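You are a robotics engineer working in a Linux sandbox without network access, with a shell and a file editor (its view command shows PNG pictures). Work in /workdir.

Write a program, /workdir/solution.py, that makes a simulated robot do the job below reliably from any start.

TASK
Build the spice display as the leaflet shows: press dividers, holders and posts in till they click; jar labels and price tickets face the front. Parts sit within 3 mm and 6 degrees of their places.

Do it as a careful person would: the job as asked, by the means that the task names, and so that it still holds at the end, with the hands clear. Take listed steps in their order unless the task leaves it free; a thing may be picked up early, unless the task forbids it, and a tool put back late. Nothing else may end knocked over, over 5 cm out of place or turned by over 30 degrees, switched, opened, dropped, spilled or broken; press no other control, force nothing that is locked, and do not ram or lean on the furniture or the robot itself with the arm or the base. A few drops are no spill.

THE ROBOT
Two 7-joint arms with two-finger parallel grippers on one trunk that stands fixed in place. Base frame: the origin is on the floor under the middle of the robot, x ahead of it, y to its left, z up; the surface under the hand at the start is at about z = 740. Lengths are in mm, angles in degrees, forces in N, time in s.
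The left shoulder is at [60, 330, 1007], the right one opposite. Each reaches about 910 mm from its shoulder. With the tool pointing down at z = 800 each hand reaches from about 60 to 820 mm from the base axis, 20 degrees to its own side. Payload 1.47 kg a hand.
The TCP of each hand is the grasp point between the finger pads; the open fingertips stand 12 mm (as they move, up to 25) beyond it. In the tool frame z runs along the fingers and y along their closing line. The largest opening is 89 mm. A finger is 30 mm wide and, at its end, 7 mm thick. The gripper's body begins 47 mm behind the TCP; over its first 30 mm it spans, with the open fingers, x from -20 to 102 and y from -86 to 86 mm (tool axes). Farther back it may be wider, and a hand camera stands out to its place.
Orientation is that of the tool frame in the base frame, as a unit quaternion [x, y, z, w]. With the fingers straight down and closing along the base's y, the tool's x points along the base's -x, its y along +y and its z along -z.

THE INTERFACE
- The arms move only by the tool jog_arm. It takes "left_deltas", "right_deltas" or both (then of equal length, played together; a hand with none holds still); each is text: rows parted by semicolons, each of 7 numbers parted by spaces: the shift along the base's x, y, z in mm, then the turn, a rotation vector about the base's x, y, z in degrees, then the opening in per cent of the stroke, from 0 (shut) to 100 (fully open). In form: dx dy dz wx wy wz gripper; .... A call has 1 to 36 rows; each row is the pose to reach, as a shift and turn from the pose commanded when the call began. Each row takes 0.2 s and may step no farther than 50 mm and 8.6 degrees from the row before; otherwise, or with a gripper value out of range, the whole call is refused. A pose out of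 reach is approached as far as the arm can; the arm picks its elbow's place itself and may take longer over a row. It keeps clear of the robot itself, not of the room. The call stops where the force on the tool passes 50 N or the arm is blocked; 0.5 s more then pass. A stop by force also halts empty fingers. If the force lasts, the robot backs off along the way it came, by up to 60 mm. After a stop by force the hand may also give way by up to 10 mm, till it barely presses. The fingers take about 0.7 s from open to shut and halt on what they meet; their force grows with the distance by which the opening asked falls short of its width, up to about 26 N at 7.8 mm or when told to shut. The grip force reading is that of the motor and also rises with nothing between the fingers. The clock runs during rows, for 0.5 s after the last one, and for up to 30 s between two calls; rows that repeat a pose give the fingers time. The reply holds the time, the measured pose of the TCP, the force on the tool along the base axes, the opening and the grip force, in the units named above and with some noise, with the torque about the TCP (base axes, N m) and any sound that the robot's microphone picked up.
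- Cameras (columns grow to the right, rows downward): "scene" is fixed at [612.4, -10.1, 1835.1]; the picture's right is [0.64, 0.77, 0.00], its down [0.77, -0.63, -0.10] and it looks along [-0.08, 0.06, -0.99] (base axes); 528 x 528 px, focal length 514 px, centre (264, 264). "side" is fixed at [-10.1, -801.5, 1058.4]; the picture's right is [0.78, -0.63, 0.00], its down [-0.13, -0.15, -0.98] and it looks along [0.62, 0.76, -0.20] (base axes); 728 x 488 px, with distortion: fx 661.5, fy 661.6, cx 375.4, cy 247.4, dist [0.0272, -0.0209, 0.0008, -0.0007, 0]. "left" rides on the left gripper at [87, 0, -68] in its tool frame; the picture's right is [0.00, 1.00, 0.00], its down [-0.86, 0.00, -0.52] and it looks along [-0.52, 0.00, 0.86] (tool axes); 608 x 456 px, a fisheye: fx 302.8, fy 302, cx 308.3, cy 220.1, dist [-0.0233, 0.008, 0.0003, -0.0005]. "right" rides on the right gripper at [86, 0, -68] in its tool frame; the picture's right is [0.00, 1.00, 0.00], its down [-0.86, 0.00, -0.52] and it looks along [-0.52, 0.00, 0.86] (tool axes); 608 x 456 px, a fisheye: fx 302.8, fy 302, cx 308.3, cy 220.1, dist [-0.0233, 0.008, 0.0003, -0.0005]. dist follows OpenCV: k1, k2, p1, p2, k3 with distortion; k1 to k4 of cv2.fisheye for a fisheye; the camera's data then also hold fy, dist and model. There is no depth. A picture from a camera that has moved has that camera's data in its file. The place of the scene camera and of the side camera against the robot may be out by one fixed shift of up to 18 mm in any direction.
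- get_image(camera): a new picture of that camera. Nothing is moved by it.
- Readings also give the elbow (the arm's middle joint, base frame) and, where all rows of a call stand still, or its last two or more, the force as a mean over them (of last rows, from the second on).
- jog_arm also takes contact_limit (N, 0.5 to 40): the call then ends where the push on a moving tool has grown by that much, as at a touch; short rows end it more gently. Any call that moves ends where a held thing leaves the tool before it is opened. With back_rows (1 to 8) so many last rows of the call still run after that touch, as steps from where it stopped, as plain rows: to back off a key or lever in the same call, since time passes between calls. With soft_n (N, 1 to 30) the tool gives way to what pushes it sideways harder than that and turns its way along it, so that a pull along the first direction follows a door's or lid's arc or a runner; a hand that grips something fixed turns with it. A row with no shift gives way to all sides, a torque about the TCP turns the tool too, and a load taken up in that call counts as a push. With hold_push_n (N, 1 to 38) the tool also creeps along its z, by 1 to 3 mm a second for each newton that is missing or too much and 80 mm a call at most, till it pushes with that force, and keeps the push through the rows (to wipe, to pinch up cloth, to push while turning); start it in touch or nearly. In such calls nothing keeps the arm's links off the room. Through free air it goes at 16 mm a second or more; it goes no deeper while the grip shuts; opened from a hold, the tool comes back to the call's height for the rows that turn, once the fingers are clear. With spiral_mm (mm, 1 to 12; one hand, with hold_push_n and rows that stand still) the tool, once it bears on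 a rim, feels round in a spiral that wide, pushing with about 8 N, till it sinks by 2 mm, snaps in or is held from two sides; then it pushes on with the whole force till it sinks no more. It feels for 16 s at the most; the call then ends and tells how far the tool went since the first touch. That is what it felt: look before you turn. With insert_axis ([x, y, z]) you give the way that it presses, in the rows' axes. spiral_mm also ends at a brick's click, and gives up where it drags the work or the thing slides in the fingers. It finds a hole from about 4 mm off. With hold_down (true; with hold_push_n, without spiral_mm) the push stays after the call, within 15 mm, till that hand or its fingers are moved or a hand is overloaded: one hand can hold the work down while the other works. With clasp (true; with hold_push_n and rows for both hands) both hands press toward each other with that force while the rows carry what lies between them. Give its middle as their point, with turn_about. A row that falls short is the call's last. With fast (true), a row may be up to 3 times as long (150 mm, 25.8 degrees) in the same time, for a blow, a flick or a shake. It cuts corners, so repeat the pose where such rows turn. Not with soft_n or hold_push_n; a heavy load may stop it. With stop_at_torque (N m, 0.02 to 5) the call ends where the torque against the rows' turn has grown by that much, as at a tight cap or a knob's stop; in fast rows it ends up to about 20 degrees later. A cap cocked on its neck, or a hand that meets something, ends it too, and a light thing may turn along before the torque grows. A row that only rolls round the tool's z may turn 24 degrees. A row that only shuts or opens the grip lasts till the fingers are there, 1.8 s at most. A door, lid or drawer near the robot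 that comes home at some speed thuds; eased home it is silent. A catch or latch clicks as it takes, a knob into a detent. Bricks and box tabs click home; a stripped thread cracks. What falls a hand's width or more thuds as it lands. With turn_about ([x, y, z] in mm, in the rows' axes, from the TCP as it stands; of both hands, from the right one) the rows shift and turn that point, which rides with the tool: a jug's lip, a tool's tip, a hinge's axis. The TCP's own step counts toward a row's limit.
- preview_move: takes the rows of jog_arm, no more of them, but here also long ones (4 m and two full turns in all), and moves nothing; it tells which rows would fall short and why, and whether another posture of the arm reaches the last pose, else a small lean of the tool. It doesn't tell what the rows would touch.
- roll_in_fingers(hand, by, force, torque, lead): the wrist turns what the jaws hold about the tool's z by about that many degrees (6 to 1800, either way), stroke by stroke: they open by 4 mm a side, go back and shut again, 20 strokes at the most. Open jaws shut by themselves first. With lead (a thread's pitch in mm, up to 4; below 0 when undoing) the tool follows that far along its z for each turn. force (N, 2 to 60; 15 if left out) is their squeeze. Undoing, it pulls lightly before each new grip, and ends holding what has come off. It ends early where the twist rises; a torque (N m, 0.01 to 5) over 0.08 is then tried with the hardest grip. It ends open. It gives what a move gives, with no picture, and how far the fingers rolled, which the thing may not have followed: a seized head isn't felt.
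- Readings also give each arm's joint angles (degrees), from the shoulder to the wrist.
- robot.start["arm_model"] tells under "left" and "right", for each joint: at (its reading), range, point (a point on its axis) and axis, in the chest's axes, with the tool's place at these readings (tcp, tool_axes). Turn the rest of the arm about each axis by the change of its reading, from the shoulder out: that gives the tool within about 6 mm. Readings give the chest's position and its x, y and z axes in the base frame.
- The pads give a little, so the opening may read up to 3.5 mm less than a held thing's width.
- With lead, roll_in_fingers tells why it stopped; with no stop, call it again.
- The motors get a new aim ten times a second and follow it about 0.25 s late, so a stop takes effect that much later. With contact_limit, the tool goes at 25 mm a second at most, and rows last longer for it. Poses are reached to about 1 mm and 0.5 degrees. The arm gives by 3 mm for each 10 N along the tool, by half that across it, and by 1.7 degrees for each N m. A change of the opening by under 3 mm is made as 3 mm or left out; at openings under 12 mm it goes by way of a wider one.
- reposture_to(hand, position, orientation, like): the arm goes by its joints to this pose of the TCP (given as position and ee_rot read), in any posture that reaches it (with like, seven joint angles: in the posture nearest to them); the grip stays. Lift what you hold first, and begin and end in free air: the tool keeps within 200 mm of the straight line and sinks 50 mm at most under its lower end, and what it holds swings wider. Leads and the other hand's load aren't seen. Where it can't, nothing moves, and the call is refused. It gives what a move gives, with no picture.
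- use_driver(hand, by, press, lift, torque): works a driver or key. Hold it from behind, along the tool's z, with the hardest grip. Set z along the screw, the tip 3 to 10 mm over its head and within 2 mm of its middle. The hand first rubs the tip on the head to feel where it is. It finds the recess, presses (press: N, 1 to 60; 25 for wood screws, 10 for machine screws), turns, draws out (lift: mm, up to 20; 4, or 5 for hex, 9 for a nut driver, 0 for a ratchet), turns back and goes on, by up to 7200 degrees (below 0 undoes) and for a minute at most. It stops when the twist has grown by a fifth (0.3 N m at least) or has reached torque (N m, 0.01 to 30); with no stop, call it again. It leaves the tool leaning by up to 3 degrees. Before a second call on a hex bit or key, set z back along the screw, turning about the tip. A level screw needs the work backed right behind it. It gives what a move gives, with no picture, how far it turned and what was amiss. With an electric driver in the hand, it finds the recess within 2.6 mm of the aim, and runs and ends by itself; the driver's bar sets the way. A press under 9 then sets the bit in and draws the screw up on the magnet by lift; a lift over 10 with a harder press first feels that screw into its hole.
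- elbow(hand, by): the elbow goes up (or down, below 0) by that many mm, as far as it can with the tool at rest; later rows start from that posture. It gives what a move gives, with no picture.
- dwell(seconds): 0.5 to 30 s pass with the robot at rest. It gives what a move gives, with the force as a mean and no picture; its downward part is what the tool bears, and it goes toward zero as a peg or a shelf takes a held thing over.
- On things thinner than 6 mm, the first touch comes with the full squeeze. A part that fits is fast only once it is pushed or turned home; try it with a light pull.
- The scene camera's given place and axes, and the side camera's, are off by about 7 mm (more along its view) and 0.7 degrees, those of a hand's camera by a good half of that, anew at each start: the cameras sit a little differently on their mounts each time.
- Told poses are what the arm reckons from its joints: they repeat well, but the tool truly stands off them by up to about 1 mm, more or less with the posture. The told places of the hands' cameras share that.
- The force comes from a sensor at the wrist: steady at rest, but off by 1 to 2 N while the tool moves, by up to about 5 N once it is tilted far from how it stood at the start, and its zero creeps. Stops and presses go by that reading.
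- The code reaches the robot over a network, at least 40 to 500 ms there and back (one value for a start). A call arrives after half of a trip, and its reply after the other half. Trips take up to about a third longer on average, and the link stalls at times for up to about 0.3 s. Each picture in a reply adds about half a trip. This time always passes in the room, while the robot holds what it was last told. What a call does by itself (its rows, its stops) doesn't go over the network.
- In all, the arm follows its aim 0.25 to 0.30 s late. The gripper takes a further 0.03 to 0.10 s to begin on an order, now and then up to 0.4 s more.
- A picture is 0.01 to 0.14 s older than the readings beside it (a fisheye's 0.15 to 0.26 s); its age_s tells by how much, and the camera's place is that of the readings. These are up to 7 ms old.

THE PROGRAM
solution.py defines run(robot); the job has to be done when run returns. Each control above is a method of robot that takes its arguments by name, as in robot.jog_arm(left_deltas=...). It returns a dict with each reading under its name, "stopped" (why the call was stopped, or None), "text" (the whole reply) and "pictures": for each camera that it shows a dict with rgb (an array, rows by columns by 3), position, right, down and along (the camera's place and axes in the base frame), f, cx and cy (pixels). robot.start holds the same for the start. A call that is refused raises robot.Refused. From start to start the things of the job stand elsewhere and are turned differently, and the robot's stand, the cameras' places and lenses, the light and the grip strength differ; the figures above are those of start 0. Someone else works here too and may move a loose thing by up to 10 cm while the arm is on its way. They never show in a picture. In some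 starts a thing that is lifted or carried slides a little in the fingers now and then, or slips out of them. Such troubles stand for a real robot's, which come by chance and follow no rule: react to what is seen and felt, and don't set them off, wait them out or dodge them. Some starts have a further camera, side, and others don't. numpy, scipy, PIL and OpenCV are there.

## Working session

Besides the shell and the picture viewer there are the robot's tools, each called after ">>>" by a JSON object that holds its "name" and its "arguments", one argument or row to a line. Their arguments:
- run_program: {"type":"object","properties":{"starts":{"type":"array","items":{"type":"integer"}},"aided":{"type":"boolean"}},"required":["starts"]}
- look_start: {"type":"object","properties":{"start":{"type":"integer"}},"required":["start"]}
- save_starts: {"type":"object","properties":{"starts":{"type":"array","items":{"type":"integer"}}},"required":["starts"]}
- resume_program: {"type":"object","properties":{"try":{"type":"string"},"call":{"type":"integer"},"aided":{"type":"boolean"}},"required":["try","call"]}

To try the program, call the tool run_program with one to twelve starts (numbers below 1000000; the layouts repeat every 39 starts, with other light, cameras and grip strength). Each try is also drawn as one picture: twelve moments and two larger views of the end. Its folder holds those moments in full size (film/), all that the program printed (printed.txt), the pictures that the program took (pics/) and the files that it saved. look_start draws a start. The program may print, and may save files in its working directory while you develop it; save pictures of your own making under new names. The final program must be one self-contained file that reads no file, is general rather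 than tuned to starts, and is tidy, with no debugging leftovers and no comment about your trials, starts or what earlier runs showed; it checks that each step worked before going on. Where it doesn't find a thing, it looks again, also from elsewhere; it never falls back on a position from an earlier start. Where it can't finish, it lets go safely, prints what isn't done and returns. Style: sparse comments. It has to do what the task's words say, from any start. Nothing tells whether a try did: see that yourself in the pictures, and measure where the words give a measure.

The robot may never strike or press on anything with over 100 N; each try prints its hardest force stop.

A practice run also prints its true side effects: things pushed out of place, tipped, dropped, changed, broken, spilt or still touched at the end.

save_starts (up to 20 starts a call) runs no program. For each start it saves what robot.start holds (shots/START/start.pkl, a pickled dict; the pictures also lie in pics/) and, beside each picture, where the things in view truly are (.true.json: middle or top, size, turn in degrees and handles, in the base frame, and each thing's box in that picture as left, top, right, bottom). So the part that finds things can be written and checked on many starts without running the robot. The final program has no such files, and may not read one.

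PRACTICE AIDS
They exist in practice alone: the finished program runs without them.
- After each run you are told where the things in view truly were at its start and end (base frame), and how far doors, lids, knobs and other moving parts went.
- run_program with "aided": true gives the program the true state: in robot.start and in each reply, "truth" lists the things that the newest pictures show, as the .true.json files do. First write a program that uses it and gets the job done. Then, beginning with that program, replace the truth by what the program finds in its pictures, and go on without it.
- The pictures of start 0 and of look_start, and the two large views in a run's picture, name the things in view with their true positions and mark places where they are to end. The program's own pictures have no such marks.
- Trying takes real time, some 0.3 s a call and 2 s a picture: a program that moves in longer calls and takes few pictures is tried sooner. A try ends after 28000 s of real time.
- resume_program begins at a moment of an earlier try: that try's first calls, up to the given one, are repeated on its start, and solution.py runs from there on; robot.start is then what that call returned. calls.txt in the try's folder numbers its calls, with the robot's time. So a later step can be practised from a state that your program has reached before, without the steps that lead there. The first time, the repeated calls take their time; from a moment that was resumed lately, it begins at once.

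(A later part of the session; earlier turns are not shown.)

```bash
cd /workdir
for s in 13 0 17 2; do echo == $s; grep -h "^TROUBLE\|^SKIP\|^END\|^aside\|^drag\|^gone\|^seat.*False" runs/012_start$s/log.txt | cut -c1-150; grep -h "^STEP" runs/012_start$s/log.txt | awk '{printf "%s ", $(NF-3)}'; echo; done; grep -h "^inspect\|^align\|^label" runs/012_start0/log.txt | cut -c1-110
```

```text
== 13
TROUBLE the right arm fell short
seat holder False (549.4 119.6 762.3 y0.5 t0.6) (547.9 118.1 757.7 y-0.1 t0.0)
seat holder False (548.6 60.4 764.2 y-0.4 t0.5) (547.8 60.1 757.7 y-0.1 t0.0)
gone yellow ticket (497.9 441.0 751.7 y-0.2 t0.1)
seat yellow ticket False (548.8 60.1 775.1 y-0.2 t0.3) (547.8 60.1 759.7 y-0.1 t0.0)
TROUBLE the green jar slipped out of the fingers
seat yellow jar False (587.0 59.5 761.2 y-0.4 t0.3) (586.8 60.1 757.7 y-0.1 t0.0)
seat sign False (687.2 59.3 884.6 y0.1 t0.7) (685.8 59.9 872.7 y-0.1 t0.0)
seat sign False (686.8 60.6 879.8 y-1.1 t4.9) (685.8 59.9 872.7 y-0.1 t0.0)
seat sign False (686.5 60.0 886.4 y-0.4 t0.3) (685.8 59.9 872.7 y-0.1 t0.0)
END 1164.4 553 113.45 1752.52
155.2 213.6 247.7 279.4 310.6 397.9 443.0 541.6 592.2 624.0 668.4 724.2 757.0 808.6 868.8 909.6 949.5 1023.4 1082.8 
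== 0
TROUBLE the right arm fell short
seat holder False (498.9 69.4 763.1 y-0.2 t0.4) (498.4 68.4 757.7 y-0.1 t0.0)
seat holder False (498.8 10.8 763.7 y-0.1 t0.2) (498.3 10.4 757.7 y-0.1 t0.0)
drag holder [-15.56 -15.56   0.  ]
seat holder False (497.9 -48.5 763.6 y179.8 t0.3) (498.1 -47.6 757.7 y179.9 t0.0)
TROUBLE the right arm fell short
TROUBLE the right arm fell short
END 1345.8 535 111.59 1847.19
202.8 244.5 281.3 318.3 354.5 452.9 498.5 564.5 620.6 766.0 828.2 894.4 945.1 1060.7 1110.7 1154.9 1199.8 1245.3 1291.8 
== 17
gone divider (467.9 -367.2 751.8 y-0.2 t0.2)
seat divider False (560.4 -77.3 762.7 y-0.8 t0.4) (559.6 -76.8 757.8 y-0.1 t0.0)
seat holder False (498.5 69.0 763.8 y-0.1 t0.3) (497.8 68.3 757.8 y-0.1 t0.0)
seat holder False (499.3 68.1 763.9 y-4.1 t0.4) (497.8 68.3 757.8 y-0.1 t0.0)
seat holder False (500.0 69.3 765.2 y-0.4 t0.4) (497.8 68.3 757.8 y-0.1 t0.0)
seat holder False (498.2 10.5 762.6 y0.3 t0.3) (497.7 10.3 757.8 y-0.1 t0.0)
gone yellow ticket (443.9 388.5 751.8 y3.1 t0.0)
TROUBLE the red ticket slipped out of the fingers
gone yellow ticket (443.9 388.5 751.8 y3.1 t0.0)
seat red ticket False (498.4 68.2 775.7 y-0.0 t0.3) (497.8 68.3 759.8 y-0.1 t0.0)
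seat yellow ticket False (499.0 9.9 775.2 y-0.2 t0.3) (497.7 10.3 759.8 y-0.1 t0.0)
seat green ticket False (497.8 -48.0 776.8 y0.1 t0.3) (497.7 -47.7 759.8 y-0.1 t0.0)
END 1254.5 549 123.95 1811.03
185.2 221.3 258.4 293.8 388.0 434.8 475.6 564.8 616.5 680.3 802.7 867.6 925.8 981.9 1029.2 1070.6 1110.0 1161.6 1202.6 
== 2
aside sign (538.2 -339.5 752.2 y-0.1 t0.0)
seat holder False (598.6 -97.0 764.1 y0.3 t0.1) (597.9 -97.7 758.2 y-0.1 t0.0)
gone yellow ticket (534.6 339.1 752.2 y1.2 t0.0)
aside yellow jar (568.3 347.7 752.2 y-0.1 t0.0)
END 1094.4 494 124.13 1579.8
138.1 197.8 228.8 259.8 291.0 337.8 373.6 452.5 537.0 591.1 632.6 676.9 720.7 765.9 812.3 859.8 896.0 937.9 1047.1 
align 0 (561.0 97.3 778.0 y-0.4 t2.0) 3.11 2.0 True [22, 23]
align 1 (560.4 96.9 770.0 y-0.5 t2.0) 3.37 1.98 True [24, 25]
align 2 (560.6 96.9 771.6 y-0.1 t0.1) 0.47 0.11 True [26, 27]
inspect divider (560.5 97.2 756.7 y-0.3 t0.1) 1.02 0.16 1.18 [28, 29]
align 0 (560.9 39.4 776.3 y-0.6 t0.3) 1.07 0.57 True [31, 32]
inspect divider (560.5 39.2 757.3 y0.1 t1.0) 0.91 1.0 1.17 [33, 34]
align 0 (560.2 -18.4 776.7 y-0.2 t0.8) 0.83 0.82 True [36, 37]
inspect divider (560.1 -18.7 757.3 y-0.2 t0.4) 0.48 0.43 1.21 [38, 39]
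align 0 (560.4 -78.1 777.7 y-0.5 t0.7) 2.11 0.78 True [41, 42]
inspect divider (560.0 -77.0 756.9 y-0.3 t0.4) 0.91 0.42 1.24 [43, 44]
align 0 (637.4 89.5 774.3 y29.9 t0.8) 4.56 0.78 True [46, 47]
align 1 (636.7 90.2 773.5 y29.8 t0.3) 0.36 0.31 True [48, 49]
align 0 (638.7 89.8 781.2 y30.0 t0.5) 3.31 0.5 True [51, 52]
align 1 (636.8 90.4 773.3 y29.6 t0.4) 0.66 0.44 True [53, 54]
inspect post (636.4 90.4 756.5 y29.9 t0.2) 1.25 0.23 1.15 [55, 56]
align 0 (636.8 -71.5 776.8 y29.3 t0.3) 2.57 0.33 True [58, 59]
align 1 (636.3 -70.4 773.7 y29.9 t0.5) 0.58 0.47 True [60, 61]
inspect post (636.5 -69.8 757.1 y29.9 t0.1) 0.75 0.15 1.18 [62, 63]
align 0 (499.3 69.3 775.7 y-0.6 t0.8) 1.76 0.93 True [65, 66]
align 0 (498.0 67.0 776.2 y-0.1 t0.7) 1.71 0.72 True [67, 68]
inspect holder (498.4 69.0 756.6 y-0.3 t1.4) 1.47 1.45 0.68 [69, 70]
align 0 (498.7 8.5 775.5 y-0.3 t1.0) 2.52 1.06 True [72, 73]
align 1 (498.0 9.7 772.6 y-0.3 t0.6) 1.41 0.65 True [74, 75]
align 0 (498.0 10.5 775.5 y-0.0 t0.6) 1.52 0.62 True [76, 77]
inspect holder (498.4 10.8 757.3 y0.6 t1.3) 0.83 1.54 0.69 [78, 79]
align 0 (498.0 -48.1 774.5 y179.9 t1.4) 2.85 1.44 True [85, 86]
align 1 (498.8 -47.9 772.0 y179.5 t0.3) 1.05 0.48 True [87, 88]
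align 0 (498.1 -47.7 776.8 y-179.6 t0.2) 0.39 0.6 True [89, 90]
inspect holder (498.1 -47.9 757.3 y-179.9 t3.2) 1.0 3.24 0.71 [91, 92]
align 0 (499.8 67.8 788.1 y-1.1 t0.6) 2.07 1.15 True [95, 96]
inspect red ticket (498.3 68.3 760.5 y0.3 t0.3) 0.96 0.56 1.18 [97, 98]
align 0 (498.8 10.0 788.4 y0.4 t0.4) 0.94 0.71 True [101, 102]
inspect yellow ticket (498.8 9.8 759.7 y-1.0 t1.2) 1.09 1.48 1.12 [103, 104]
align 0 (499.4 -47.8 788.1 y-0.8 t0.1) 1.59 0.64 True [106, 107]
inspect green ticket (498.1 -48.0 760.6 y0.5 t0.8) 1.05 1.01 1.18 [108, 109]
label -7.4 10.59
align 0 (589.6 67.6 809.0 y-7.4 t1.1) 0.69 7.33 True [115, 116]
label 1.13 7.31
align 1 (589.8 67.6 800.7 y0.8 t1.7) 3.1 1.89 True [117, 118]
label -5.55 10.12
align 2 (590.6 67.7 806.4 y-5.6 t1.1) 3.02 5.54 True [119, 120]
label -0.17 9.62
align 3 (589.5 66.6 804.7 y-0.4 t0.9) 1.87 0.97 True [121, 122]
inspect red jar (589.4 67.7 756.5 y0.7 t1.6) 1.28 1.84 0.98 [123, 124]
label 2.03 9.16
align 0 (589.8 -49.0 808.2 y1.8 t0.1) 1.42 1.91 True [127, 128]
inspect green jar (587.3 -47.1 757.1 y3.1 t0.7) 2.03 3.36 0.92 [129, 130]
label 2.97 9.5
align 0 (588.7 10.0 806.5 y3.1 t0.5) 2.28 3.33 True [133, 134]
label -1.1 6.16
align 1 (589.9 9.7 803.0 y-1.3 t0.3) 1.09 1.17 True [135, 136]
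inspect yellow jar (593.0 8.8 756.2 y-6.2 t2.0) 4.22 6.39 0.91 [137, 138]
label -85.81 1.17
align 0 (541.0 66.5 808.8 y0.3 t2.5) 4.05 2.53 True [140, 141]
label -85.31 0.79
align 1 (537.6 68.3 803.7 y-0.3 t0.3) 0.24 0.32 True [142, 143]
inspect red jar (542.6 66.8 757.2 y-147.4 t2.8) 5.41 147.25 0.94 [144, 145]
label -1.42 9.5
align 0 (539.0 -48.6 808.5 y-1.5 t1.5) 2.13 2.03 True [147, 148]
inspect green jar (540.5 -47.7 756.8 y-1.4 t1.6) 3.49 2.07 0.88 [149, 150]
label -3.94 9.58
align 0 (539.7 10.8 808.7 y-4.4 t0.6) 2.54 4.31 True [153, 154]
label -0.13 7.41
align 1 (536.8 9.6 804.0 y-0.3 t1.0) 0.91 1.0 True [155, 156]
inspect yellow jar (541.1 9.8 757.2 y91.9 t2.4) 3.95 92.08 0.88 [157, 158]
align 0 (638.5 9.4 901.3 y-0.2 t1.1) 2.86 1.08 True [160, 161]
align 1 (636.6 9.6 897.1 y-0.3 t0.9) 0.87 0.93 True [162, 163]
inspect sign (636.8 10.3 872.1 y0.2 t1.2) 1.34 1.27 1.11 [164, 165]
```

View /workdir/runs/012_start0/film.png

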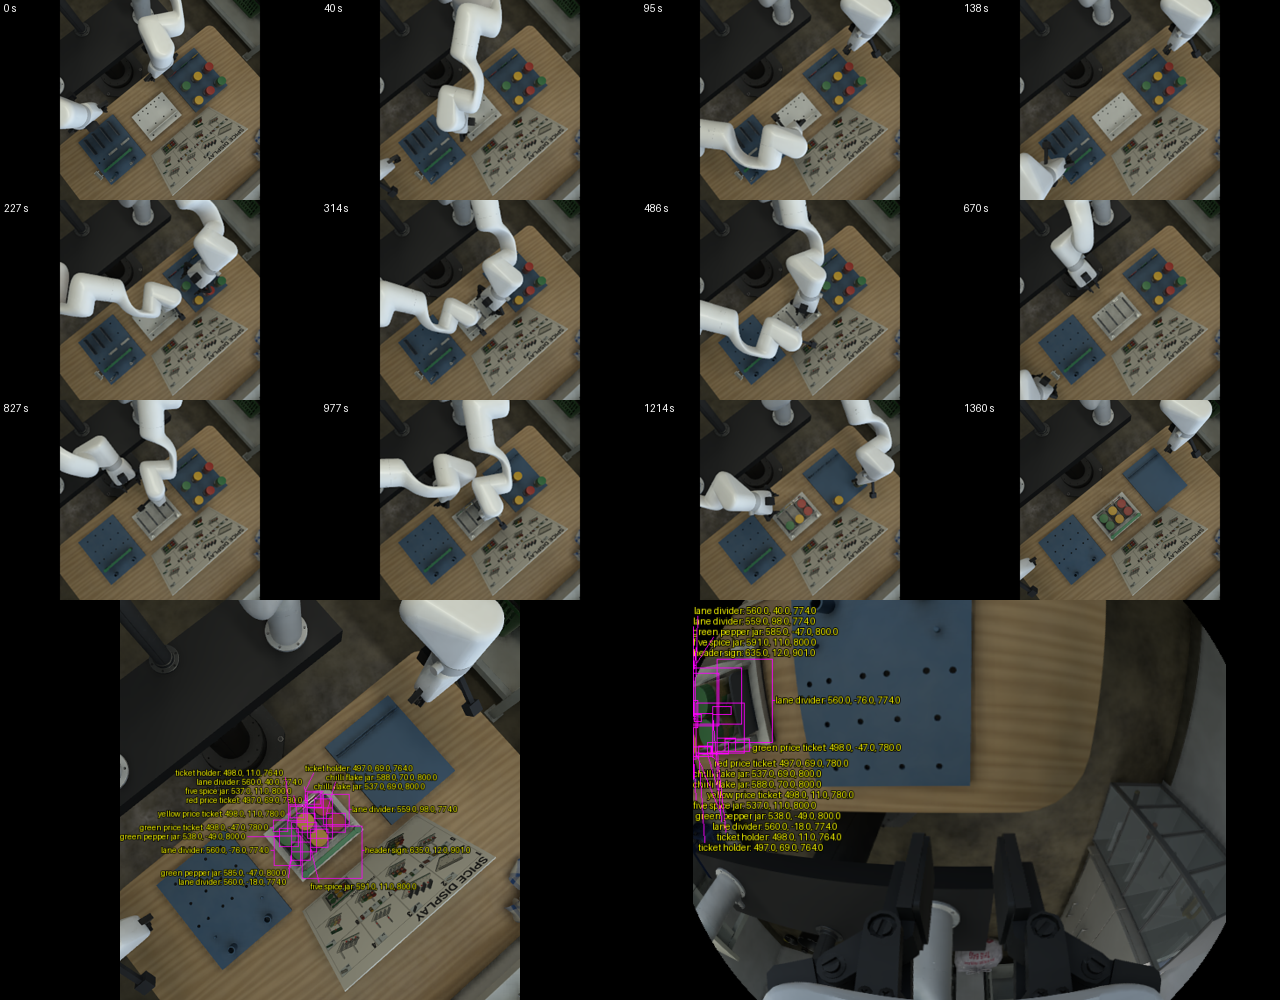

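```bash
cd /workdir; L() { grep -v "^fit\|^sight" runs/012_start$1/log.txt; }; L 13 | grep -B4 -A1 "fell short" | cut -c1-200; L 0 | grep -B3 "fell short" | cut -c1-200; echo; for s in 13 0 17 2; do L $s | grep -B2 "^seat \(holder\|divider\|post\)" | grep -v "^--" | cut -c1-190 | sed 's/q\[[^]]*\]//; s/the right tool went since the first touch//; s/(right hand)//' | awk 'NR%3!=1' | paste - - | cut -c1-230 | sed -n '5,12p'; done
```

```text
  #145 t351 jog r (682.3 138.3 867.3 y-150 t31) F[-5.7 -5.7 16. ] g12.9 q[34, 50, 5, 72, -16, 29, 18] 22  heard: snap
seat post True (688.8 141.8 753.1 y29.5 t0.9) (685.9 139.9 757.7 y29.9 t0.0)
  #146 t353 jog r (680.8 137.4 867.2 y-150 t31) F[-0.3  0.3 -0.1] g28.3 q[34, 49, 5, 73, -16, 28, 18]   
  #147 t356 jog r (680.2 137.7 922.5 y-150 t30) F[ 0.2 -0.1 -0.2] g28.8 q[33, 46, 7, 69, -14, 36, 16]   
TROUBLE the right arm fell short
plan post (688.8 141.8 753.1 y29.5 t0.9) 0.01 left (687.6 140.6 864.1 y150 t1) 39 left (685.9 139.9 868.7 y150 t0) 29
seat post True (640.7 92.0 753.9 y29.7 t0.9) (636.5 90.1 757.7 y29.9 t0.0)
  #151 t403 jog r (635.5 90.9 868.6 y-150 t15) F[ 0.3  0.3 -0.1] g28.8 q[30, 44, 10, 75, -12, 48, 14]   
  #152 t406 jog r (634.0 90.7 921.7 y-150 t14) F[ 0.  -0.1 -0.3] g28.8 q[30, 41, 11, 70, -11, 56, 13]   
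TROUBLE the right arm fell short
--
  #372 t963 jog l (547.4 390.0 854.0 y157 t1) F[-0.6  0.  -1.2] g45.6 q[-5, 12, -2, 122, 0, 46, -30] 25  
  #373 t970 jog l (589.4 67.9 898.6 y180 t0) F[-0.8  0.  -1.2] g45.6 q[19, 27, 9, 93, -5, 61, 29]   
  #374 t977 jog r (383.2 -81.0 955.1 y-106 t40) F[0.3 0.5 0.3] g68.4 q[13, 24, 42, 96, -26, 106, -15]   right hand out of reach, approached as far as the arm can: row 22 (row 22: the arm would meet th
TROUBLE the right arm fell short
plan red jar (589.7 67.9 808.9 y-0.2 t0.1) 0.0 left (589.4 67.9 898.9 y180 t0) None left (589.0 68.2 847.7 y180 t0) 62
  #375 t979 jog r (382.4 -81.9 955.0 y-106 t40) F[0.7 0.  0.3] g68.4 q[13, 24, 42, 96, -26, 106, -14]   right hand out of reach, approached as far as the arm can: row 1 (row 1: the arm would meet the 
TROUBLE the right arm fell short

  #145 t351 jog r (682.3 138.3 867.3 y-150 t31) F[-5.7 -5.7 16. ] g12.9  22  heard: snap	seat post True (688.8 141.8 753.1 y29.5 t0.9) (685.9 139.9 757.7 y29.9 t0.0)
  #164 t394 jog l (685.9 141.0 862.8 y149 t1) F[-1.8  2.2  0.1] g12.9  22 row 23 (left hand): touch heard: snap	seat post True (686.8 140.1 755.5 y29.8 t0.3) (685.9 139.9 757.7 y29.9 t0.0)
  #187 t439 jog r (683.6 -20.3 873.8 y-150 t15) F[-3.4 -2.5  1.8] g12.4  22 row 25 : touch heard: snap	seat post True (687.9 -19.6 753.8 y29.8 t0.6) (685.6 -20.1 757.7 y29.9 t0.0)
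  #215 t510 jog r (548.2 118.6 803.2 y90 t1) F[-0.2 -0.4  1.9] g9.2  22 row 16 : touch 	seat holder False (549.4 119.6 762.3 y0.5 t0.6) (547.9 118.1 757.7 y-0.1 t0.0)
  #227 t538 jog r (547.2 118.1 796.6 y90 t0) F[ 0.1 -0.1 -0.1] g8.7  28 3 [0, 0, -1] row 3 : it sank and bears again, or is held from two sides the r	seat holder True (547.9 118.3 756.9 y-0.1 t0.3) (547.9 118.1 757.7 y-0.1 t0.0)
  #245 t574 jog r (548.1 61.1 800.2 y-90 t0) F[-0.7 -0.3  1.9] g9.2  22 row 14 : touch 	seat holder False (548.6 60.4 764.2 y-0.4 t0.5) (547.8 60.1 757.7 y-0.1 t0.0)
  #251 t589 jog r (547.1 60.8 793.5 y-90 t1) F[ 0.2 -0.1  0.3] g8.7  28 3 [0, 0, -1] row 3 : it sank and bears again, or is held from two sides the	seat holder True (548.6 60.1 757.3 y0.4 t0.5) (547.8 60.1 757.7 y-0.1 t0.0)
  #267 t621 jog r (548.0 2.8 793.7 y-90 t0) F[-0.4  0.8  0.2] g8.7  22 row 18 : touch heard: snap	seat holder True (548.4 2.5 757.3 y-0.2 t0.1) (547.7 2.1 757.7 y-0.1 t0.0)
  #150 t400 jog r (636.5 91.7 868.7 y-150 t15) F[-3.9 -4.  19. ] g12.7  22  heard: snap	seat post True (640.7 92.0 753.9 y29.7 t0.9) (636.5 90.1 757.7 y29.9 t0.0)
  #169 t448 jog l (635.2 91.4 864.1 y150 t0) F[-4.4  2.8  2.5] g12.7  22 row 22 (left hand): touch heard: snap	seat post True (637.4 90.4 755.7 y29.8 t0.2) (636.5 90.1 757.7 y29.9 t0.0)
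  #188 t494 jog r (636.6 -68.1 868.8 y-150 t0) F[-3.4 -2.1  1.8] g12.7  22 row 22 : touch heard: snap	seat post True (637.3 -69.6 756.7 y29.8 t0.3) (636.1 -69.9 757.7 y29.9 t0.0)
  #207 t544 jog r (497.7 69.3 799.9 y90 t0) F[-0.9 -0.6  3.6] g9.1  22 row 14 : touch 	seat holder False (498.9 69.4 763.1 y-0.2 t0.4) (498.4 68.4 757.7 y-0.1 t0.0)
  #213 t561 jog r (497.3 69.0 793.2 y90 t1) F[0.2 0.5 0.4] g9.1  28 3 [0, 0, -1] row 3 : it sank and bears again, or is held from two sides the righ	seat holder True (498.9 68.7 756.5 y-0.1 t0.5) (498.4 68.4 757.7 y-0.1 t0.0)
  #234 t604 jog r (497.5 11.6 800.5 y-90 t1) F[-0.5 -0.8  2.1] g9.1  22 row 12 : touch 	seat holder False (498.8 10.8 763.7 y-0.1 t0.2) (498.3 10.4 757.7 y-0.1 t0.0)
  #240 t617 jog r (497.5 11.8 794.0 y-90 t1) F[ 0.2 -0.7  1.2] g8.9  28 3 [0, 0, -1] row 3 : it sank and bears again, or is held from two sides the	seat holder True (498.7 10.4 757.0 y0.6 t0.7) (498.3 10.4 757.7 y-0.1 t0.0)
  #286 t746 jog l (497.4 -47.3 796.6 y90 t1) F[-1.8  0.9  3.5] g9.1  22 row 14 (left hand): touch 	seat holder False (497.9 -48.5 763.6 y179.8 t0.3) (498.1 -47.6 757.7 y179.9 t0.0)
  #151 t384 jog r (559.2 -76.5 801.8 y-180 t0) F[0.3 0.2 0.5] g4.8  28 3 [0, 0, -1] row 3 : it sank and bears again, or is held from two sides the r	seat divider True (559.9 -78.6 756.1 y0.6 t0.5) (559.6 -76.8 757.8 y-0.1 t0.0)
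  #172 t430 jog r (634.7 90.2 868.5 y-150 t15) F[-1.5 -1.2  1.7] g12.9  22 row 25 : touch heard: snap	seat post True (638.6 91.3 754.1 y29.6 t0.8) (635.8 90.1 757.8 y29.9 t0.0)
  #192 t471 jog r (637.5 -68.7 869.2 y-151 t1) F[-2.7 -1.4  1.9] g12.9  22 row 21 : touch heard: snap	seat post True (637.3 -70.2 756.9 y29.6 t0.5) (635.6 -69.9 757.8 y29.9 t0.0)
  #210 t514 jog r (498.2 68.5 800.2 y90 t0) F[ 0.  -0.1  2.3] g9.2  22 row 14 : touch 	seat holder False (498.5 69.0 763.8 y-0.1 t0.3) (497.8 68.3 757.8 y-0.1 t0.0)
  #216 t539 jog r (498.6 68.0 800.2 y88 t1) F[-3.3 -3.4  8.5] g9.2  28 3 [0, 0, -1]  : [0.4, 0.4, -1.6]	seat holder False (499.3 68.1 763.9 y-4.1 t0.4) (497.8 68.3 757.8 y-0.1 t0.0)
  #222 t549 jog r (498.7 69.2 801.8 y92 t0) F[2.7 0.5 1.9] g9.2  30 row 17 : touch 	seat holder False (500.0 69.3 765.2 y-0.4 t0.4) (497.8 68.3 757.8 y-0.1 t0.0)
  #228 t561 jog r (497.9 68.4 793.5 y90 t0) F[1.7 0.  1.5] g9.2  28 3 [0, 0, -1] row 3 : it sank and bears again, or is held from two sides the rig	seat holder True (499.3 68.7 757.3 y-2.2 t0.2) (497.8 68.3 757.8 y-0.1 t0.0)
  #246 t600 jog r (498.0 11.4 799.9 y-90 t1) F[ 0.3 -0.1  2.9] g9.2  22 row 14 : touch 	seat holder False (498.2 10.5 762.6 y0.3 t0.3) (497.7 10.3 757.8 y-0.1 t0.0)
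  #137 t334 jog r (731.6 38.7 867.9 y-150 t30) F[-2.  -0.8  0.1] g12.9  22 row 23 : touch heard: snap	seat post True (739.4 42.3 755.1 y29.8 t0.8) (736.2 40.0 758.2 y29.9 t0.0)
  #157 t369 jog r (734.6 -119.3 868.6 y180 t15) F[-3.5 -1.4  1.7] g12.9  22 row 25 : touch heard: snap	seat post True (738.0 -120.5 755.7 y-0.2 t0.6) (735.9 -120.0 758.2 y-0.1 t0.0)
  #190 t449 jog l (598.0 17.5 789.0 y90 t0) F[ 3.2 -2.6 -0.4] g8.7  22 row 14 (left hand): touch heard: snap	seat holder True (598.2 18.0 758.7 y0.0 t0.1) (598.1 18.3 758.2 y-0.1 t0.0)
  #227 t534 jog r (597.9 -39.7 788.0 y-90 t1) F[-0.6 -0.5  1.1] g8.7  22 row 17 : touch heard: snap	seat holder True (597.9 -39.1 758.6 y-0.2 t0.4) (598.0 -39.7 758.2 y-0.1 t0.0)
  #243 t564 jog r (598.8 -96.8 794.3 y-90 t1) F[-0.9 -1.3  2.7] g9.2  22 row 13 : touch 	seat holder False (598.6 -97.0 764.1 y0.3 t0.1) (597.9 -97.7 758.2 y-0.1 t0.0)
  #256 t588 jog r (598.5 -97.9 787.7 y-90 t1) F[ 1.4 -0.9  2.7] g8.7  28 3 [0, 0, -1] row 3 : it sank and bears again, or is held from two sides the	seat holder True (598.9 -98.3 757.4 y2.3 t0.6) (597.9 -97.7 758.2 y-0.1 t0.0)
```

```bash
cd /workdir; wc -l src/*.py dev/*.py; ls runs | tail -30
```

```text
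   273 src/a_shapes.py
   154 src/b_vision.py
   214 src/b_vision2.py
   194 src/b_vision3.py
   379 src/c_arms.py
   179 src/d_plan.py
   193 src/e_look.py
   345 src/f_job.py
    37 dev/ba1.py
    36 dev/ba2.py
    14 dev/build.py
    48 dev/cam.py
    23 dev/fake.py
     9 dev/g1.py
    89 dev/hooks.py
    24 dev/kin.py
    12 dev/layouts.py
    30 dev/leaf.py
    10 dev/lst.py
    16 dev/m1.py
     4 dev/m2.py
    18 dev/mk9.py
    16 dev/mk9b.py
    22 dev/mont.py
    55 dev/off.py
    32 dev/rb.py
  2020 dev/sol.py
    17 dev/state.py
    60 dev/t_job.py
     9 dev/t_kin.py
    24 dev/t_plan.py
     8 dev/top.py
    25 dev/v.py
    24 dev/x_survey.py
  4613 total
007_start0
008_start0
008_start12
008_start17
008_start22
008_start5
008_start6
009_start0
009_start10
009_start2
009_start20
009_start21
009_start26
009_start31
009_start33
009_start36
009_start37
009_start4
009_start9
010_start13
011_start0
011_start13
011_start17
011_start2
011_start22
011_start9
012_start0
012_start13
012_start17
012_start2
```

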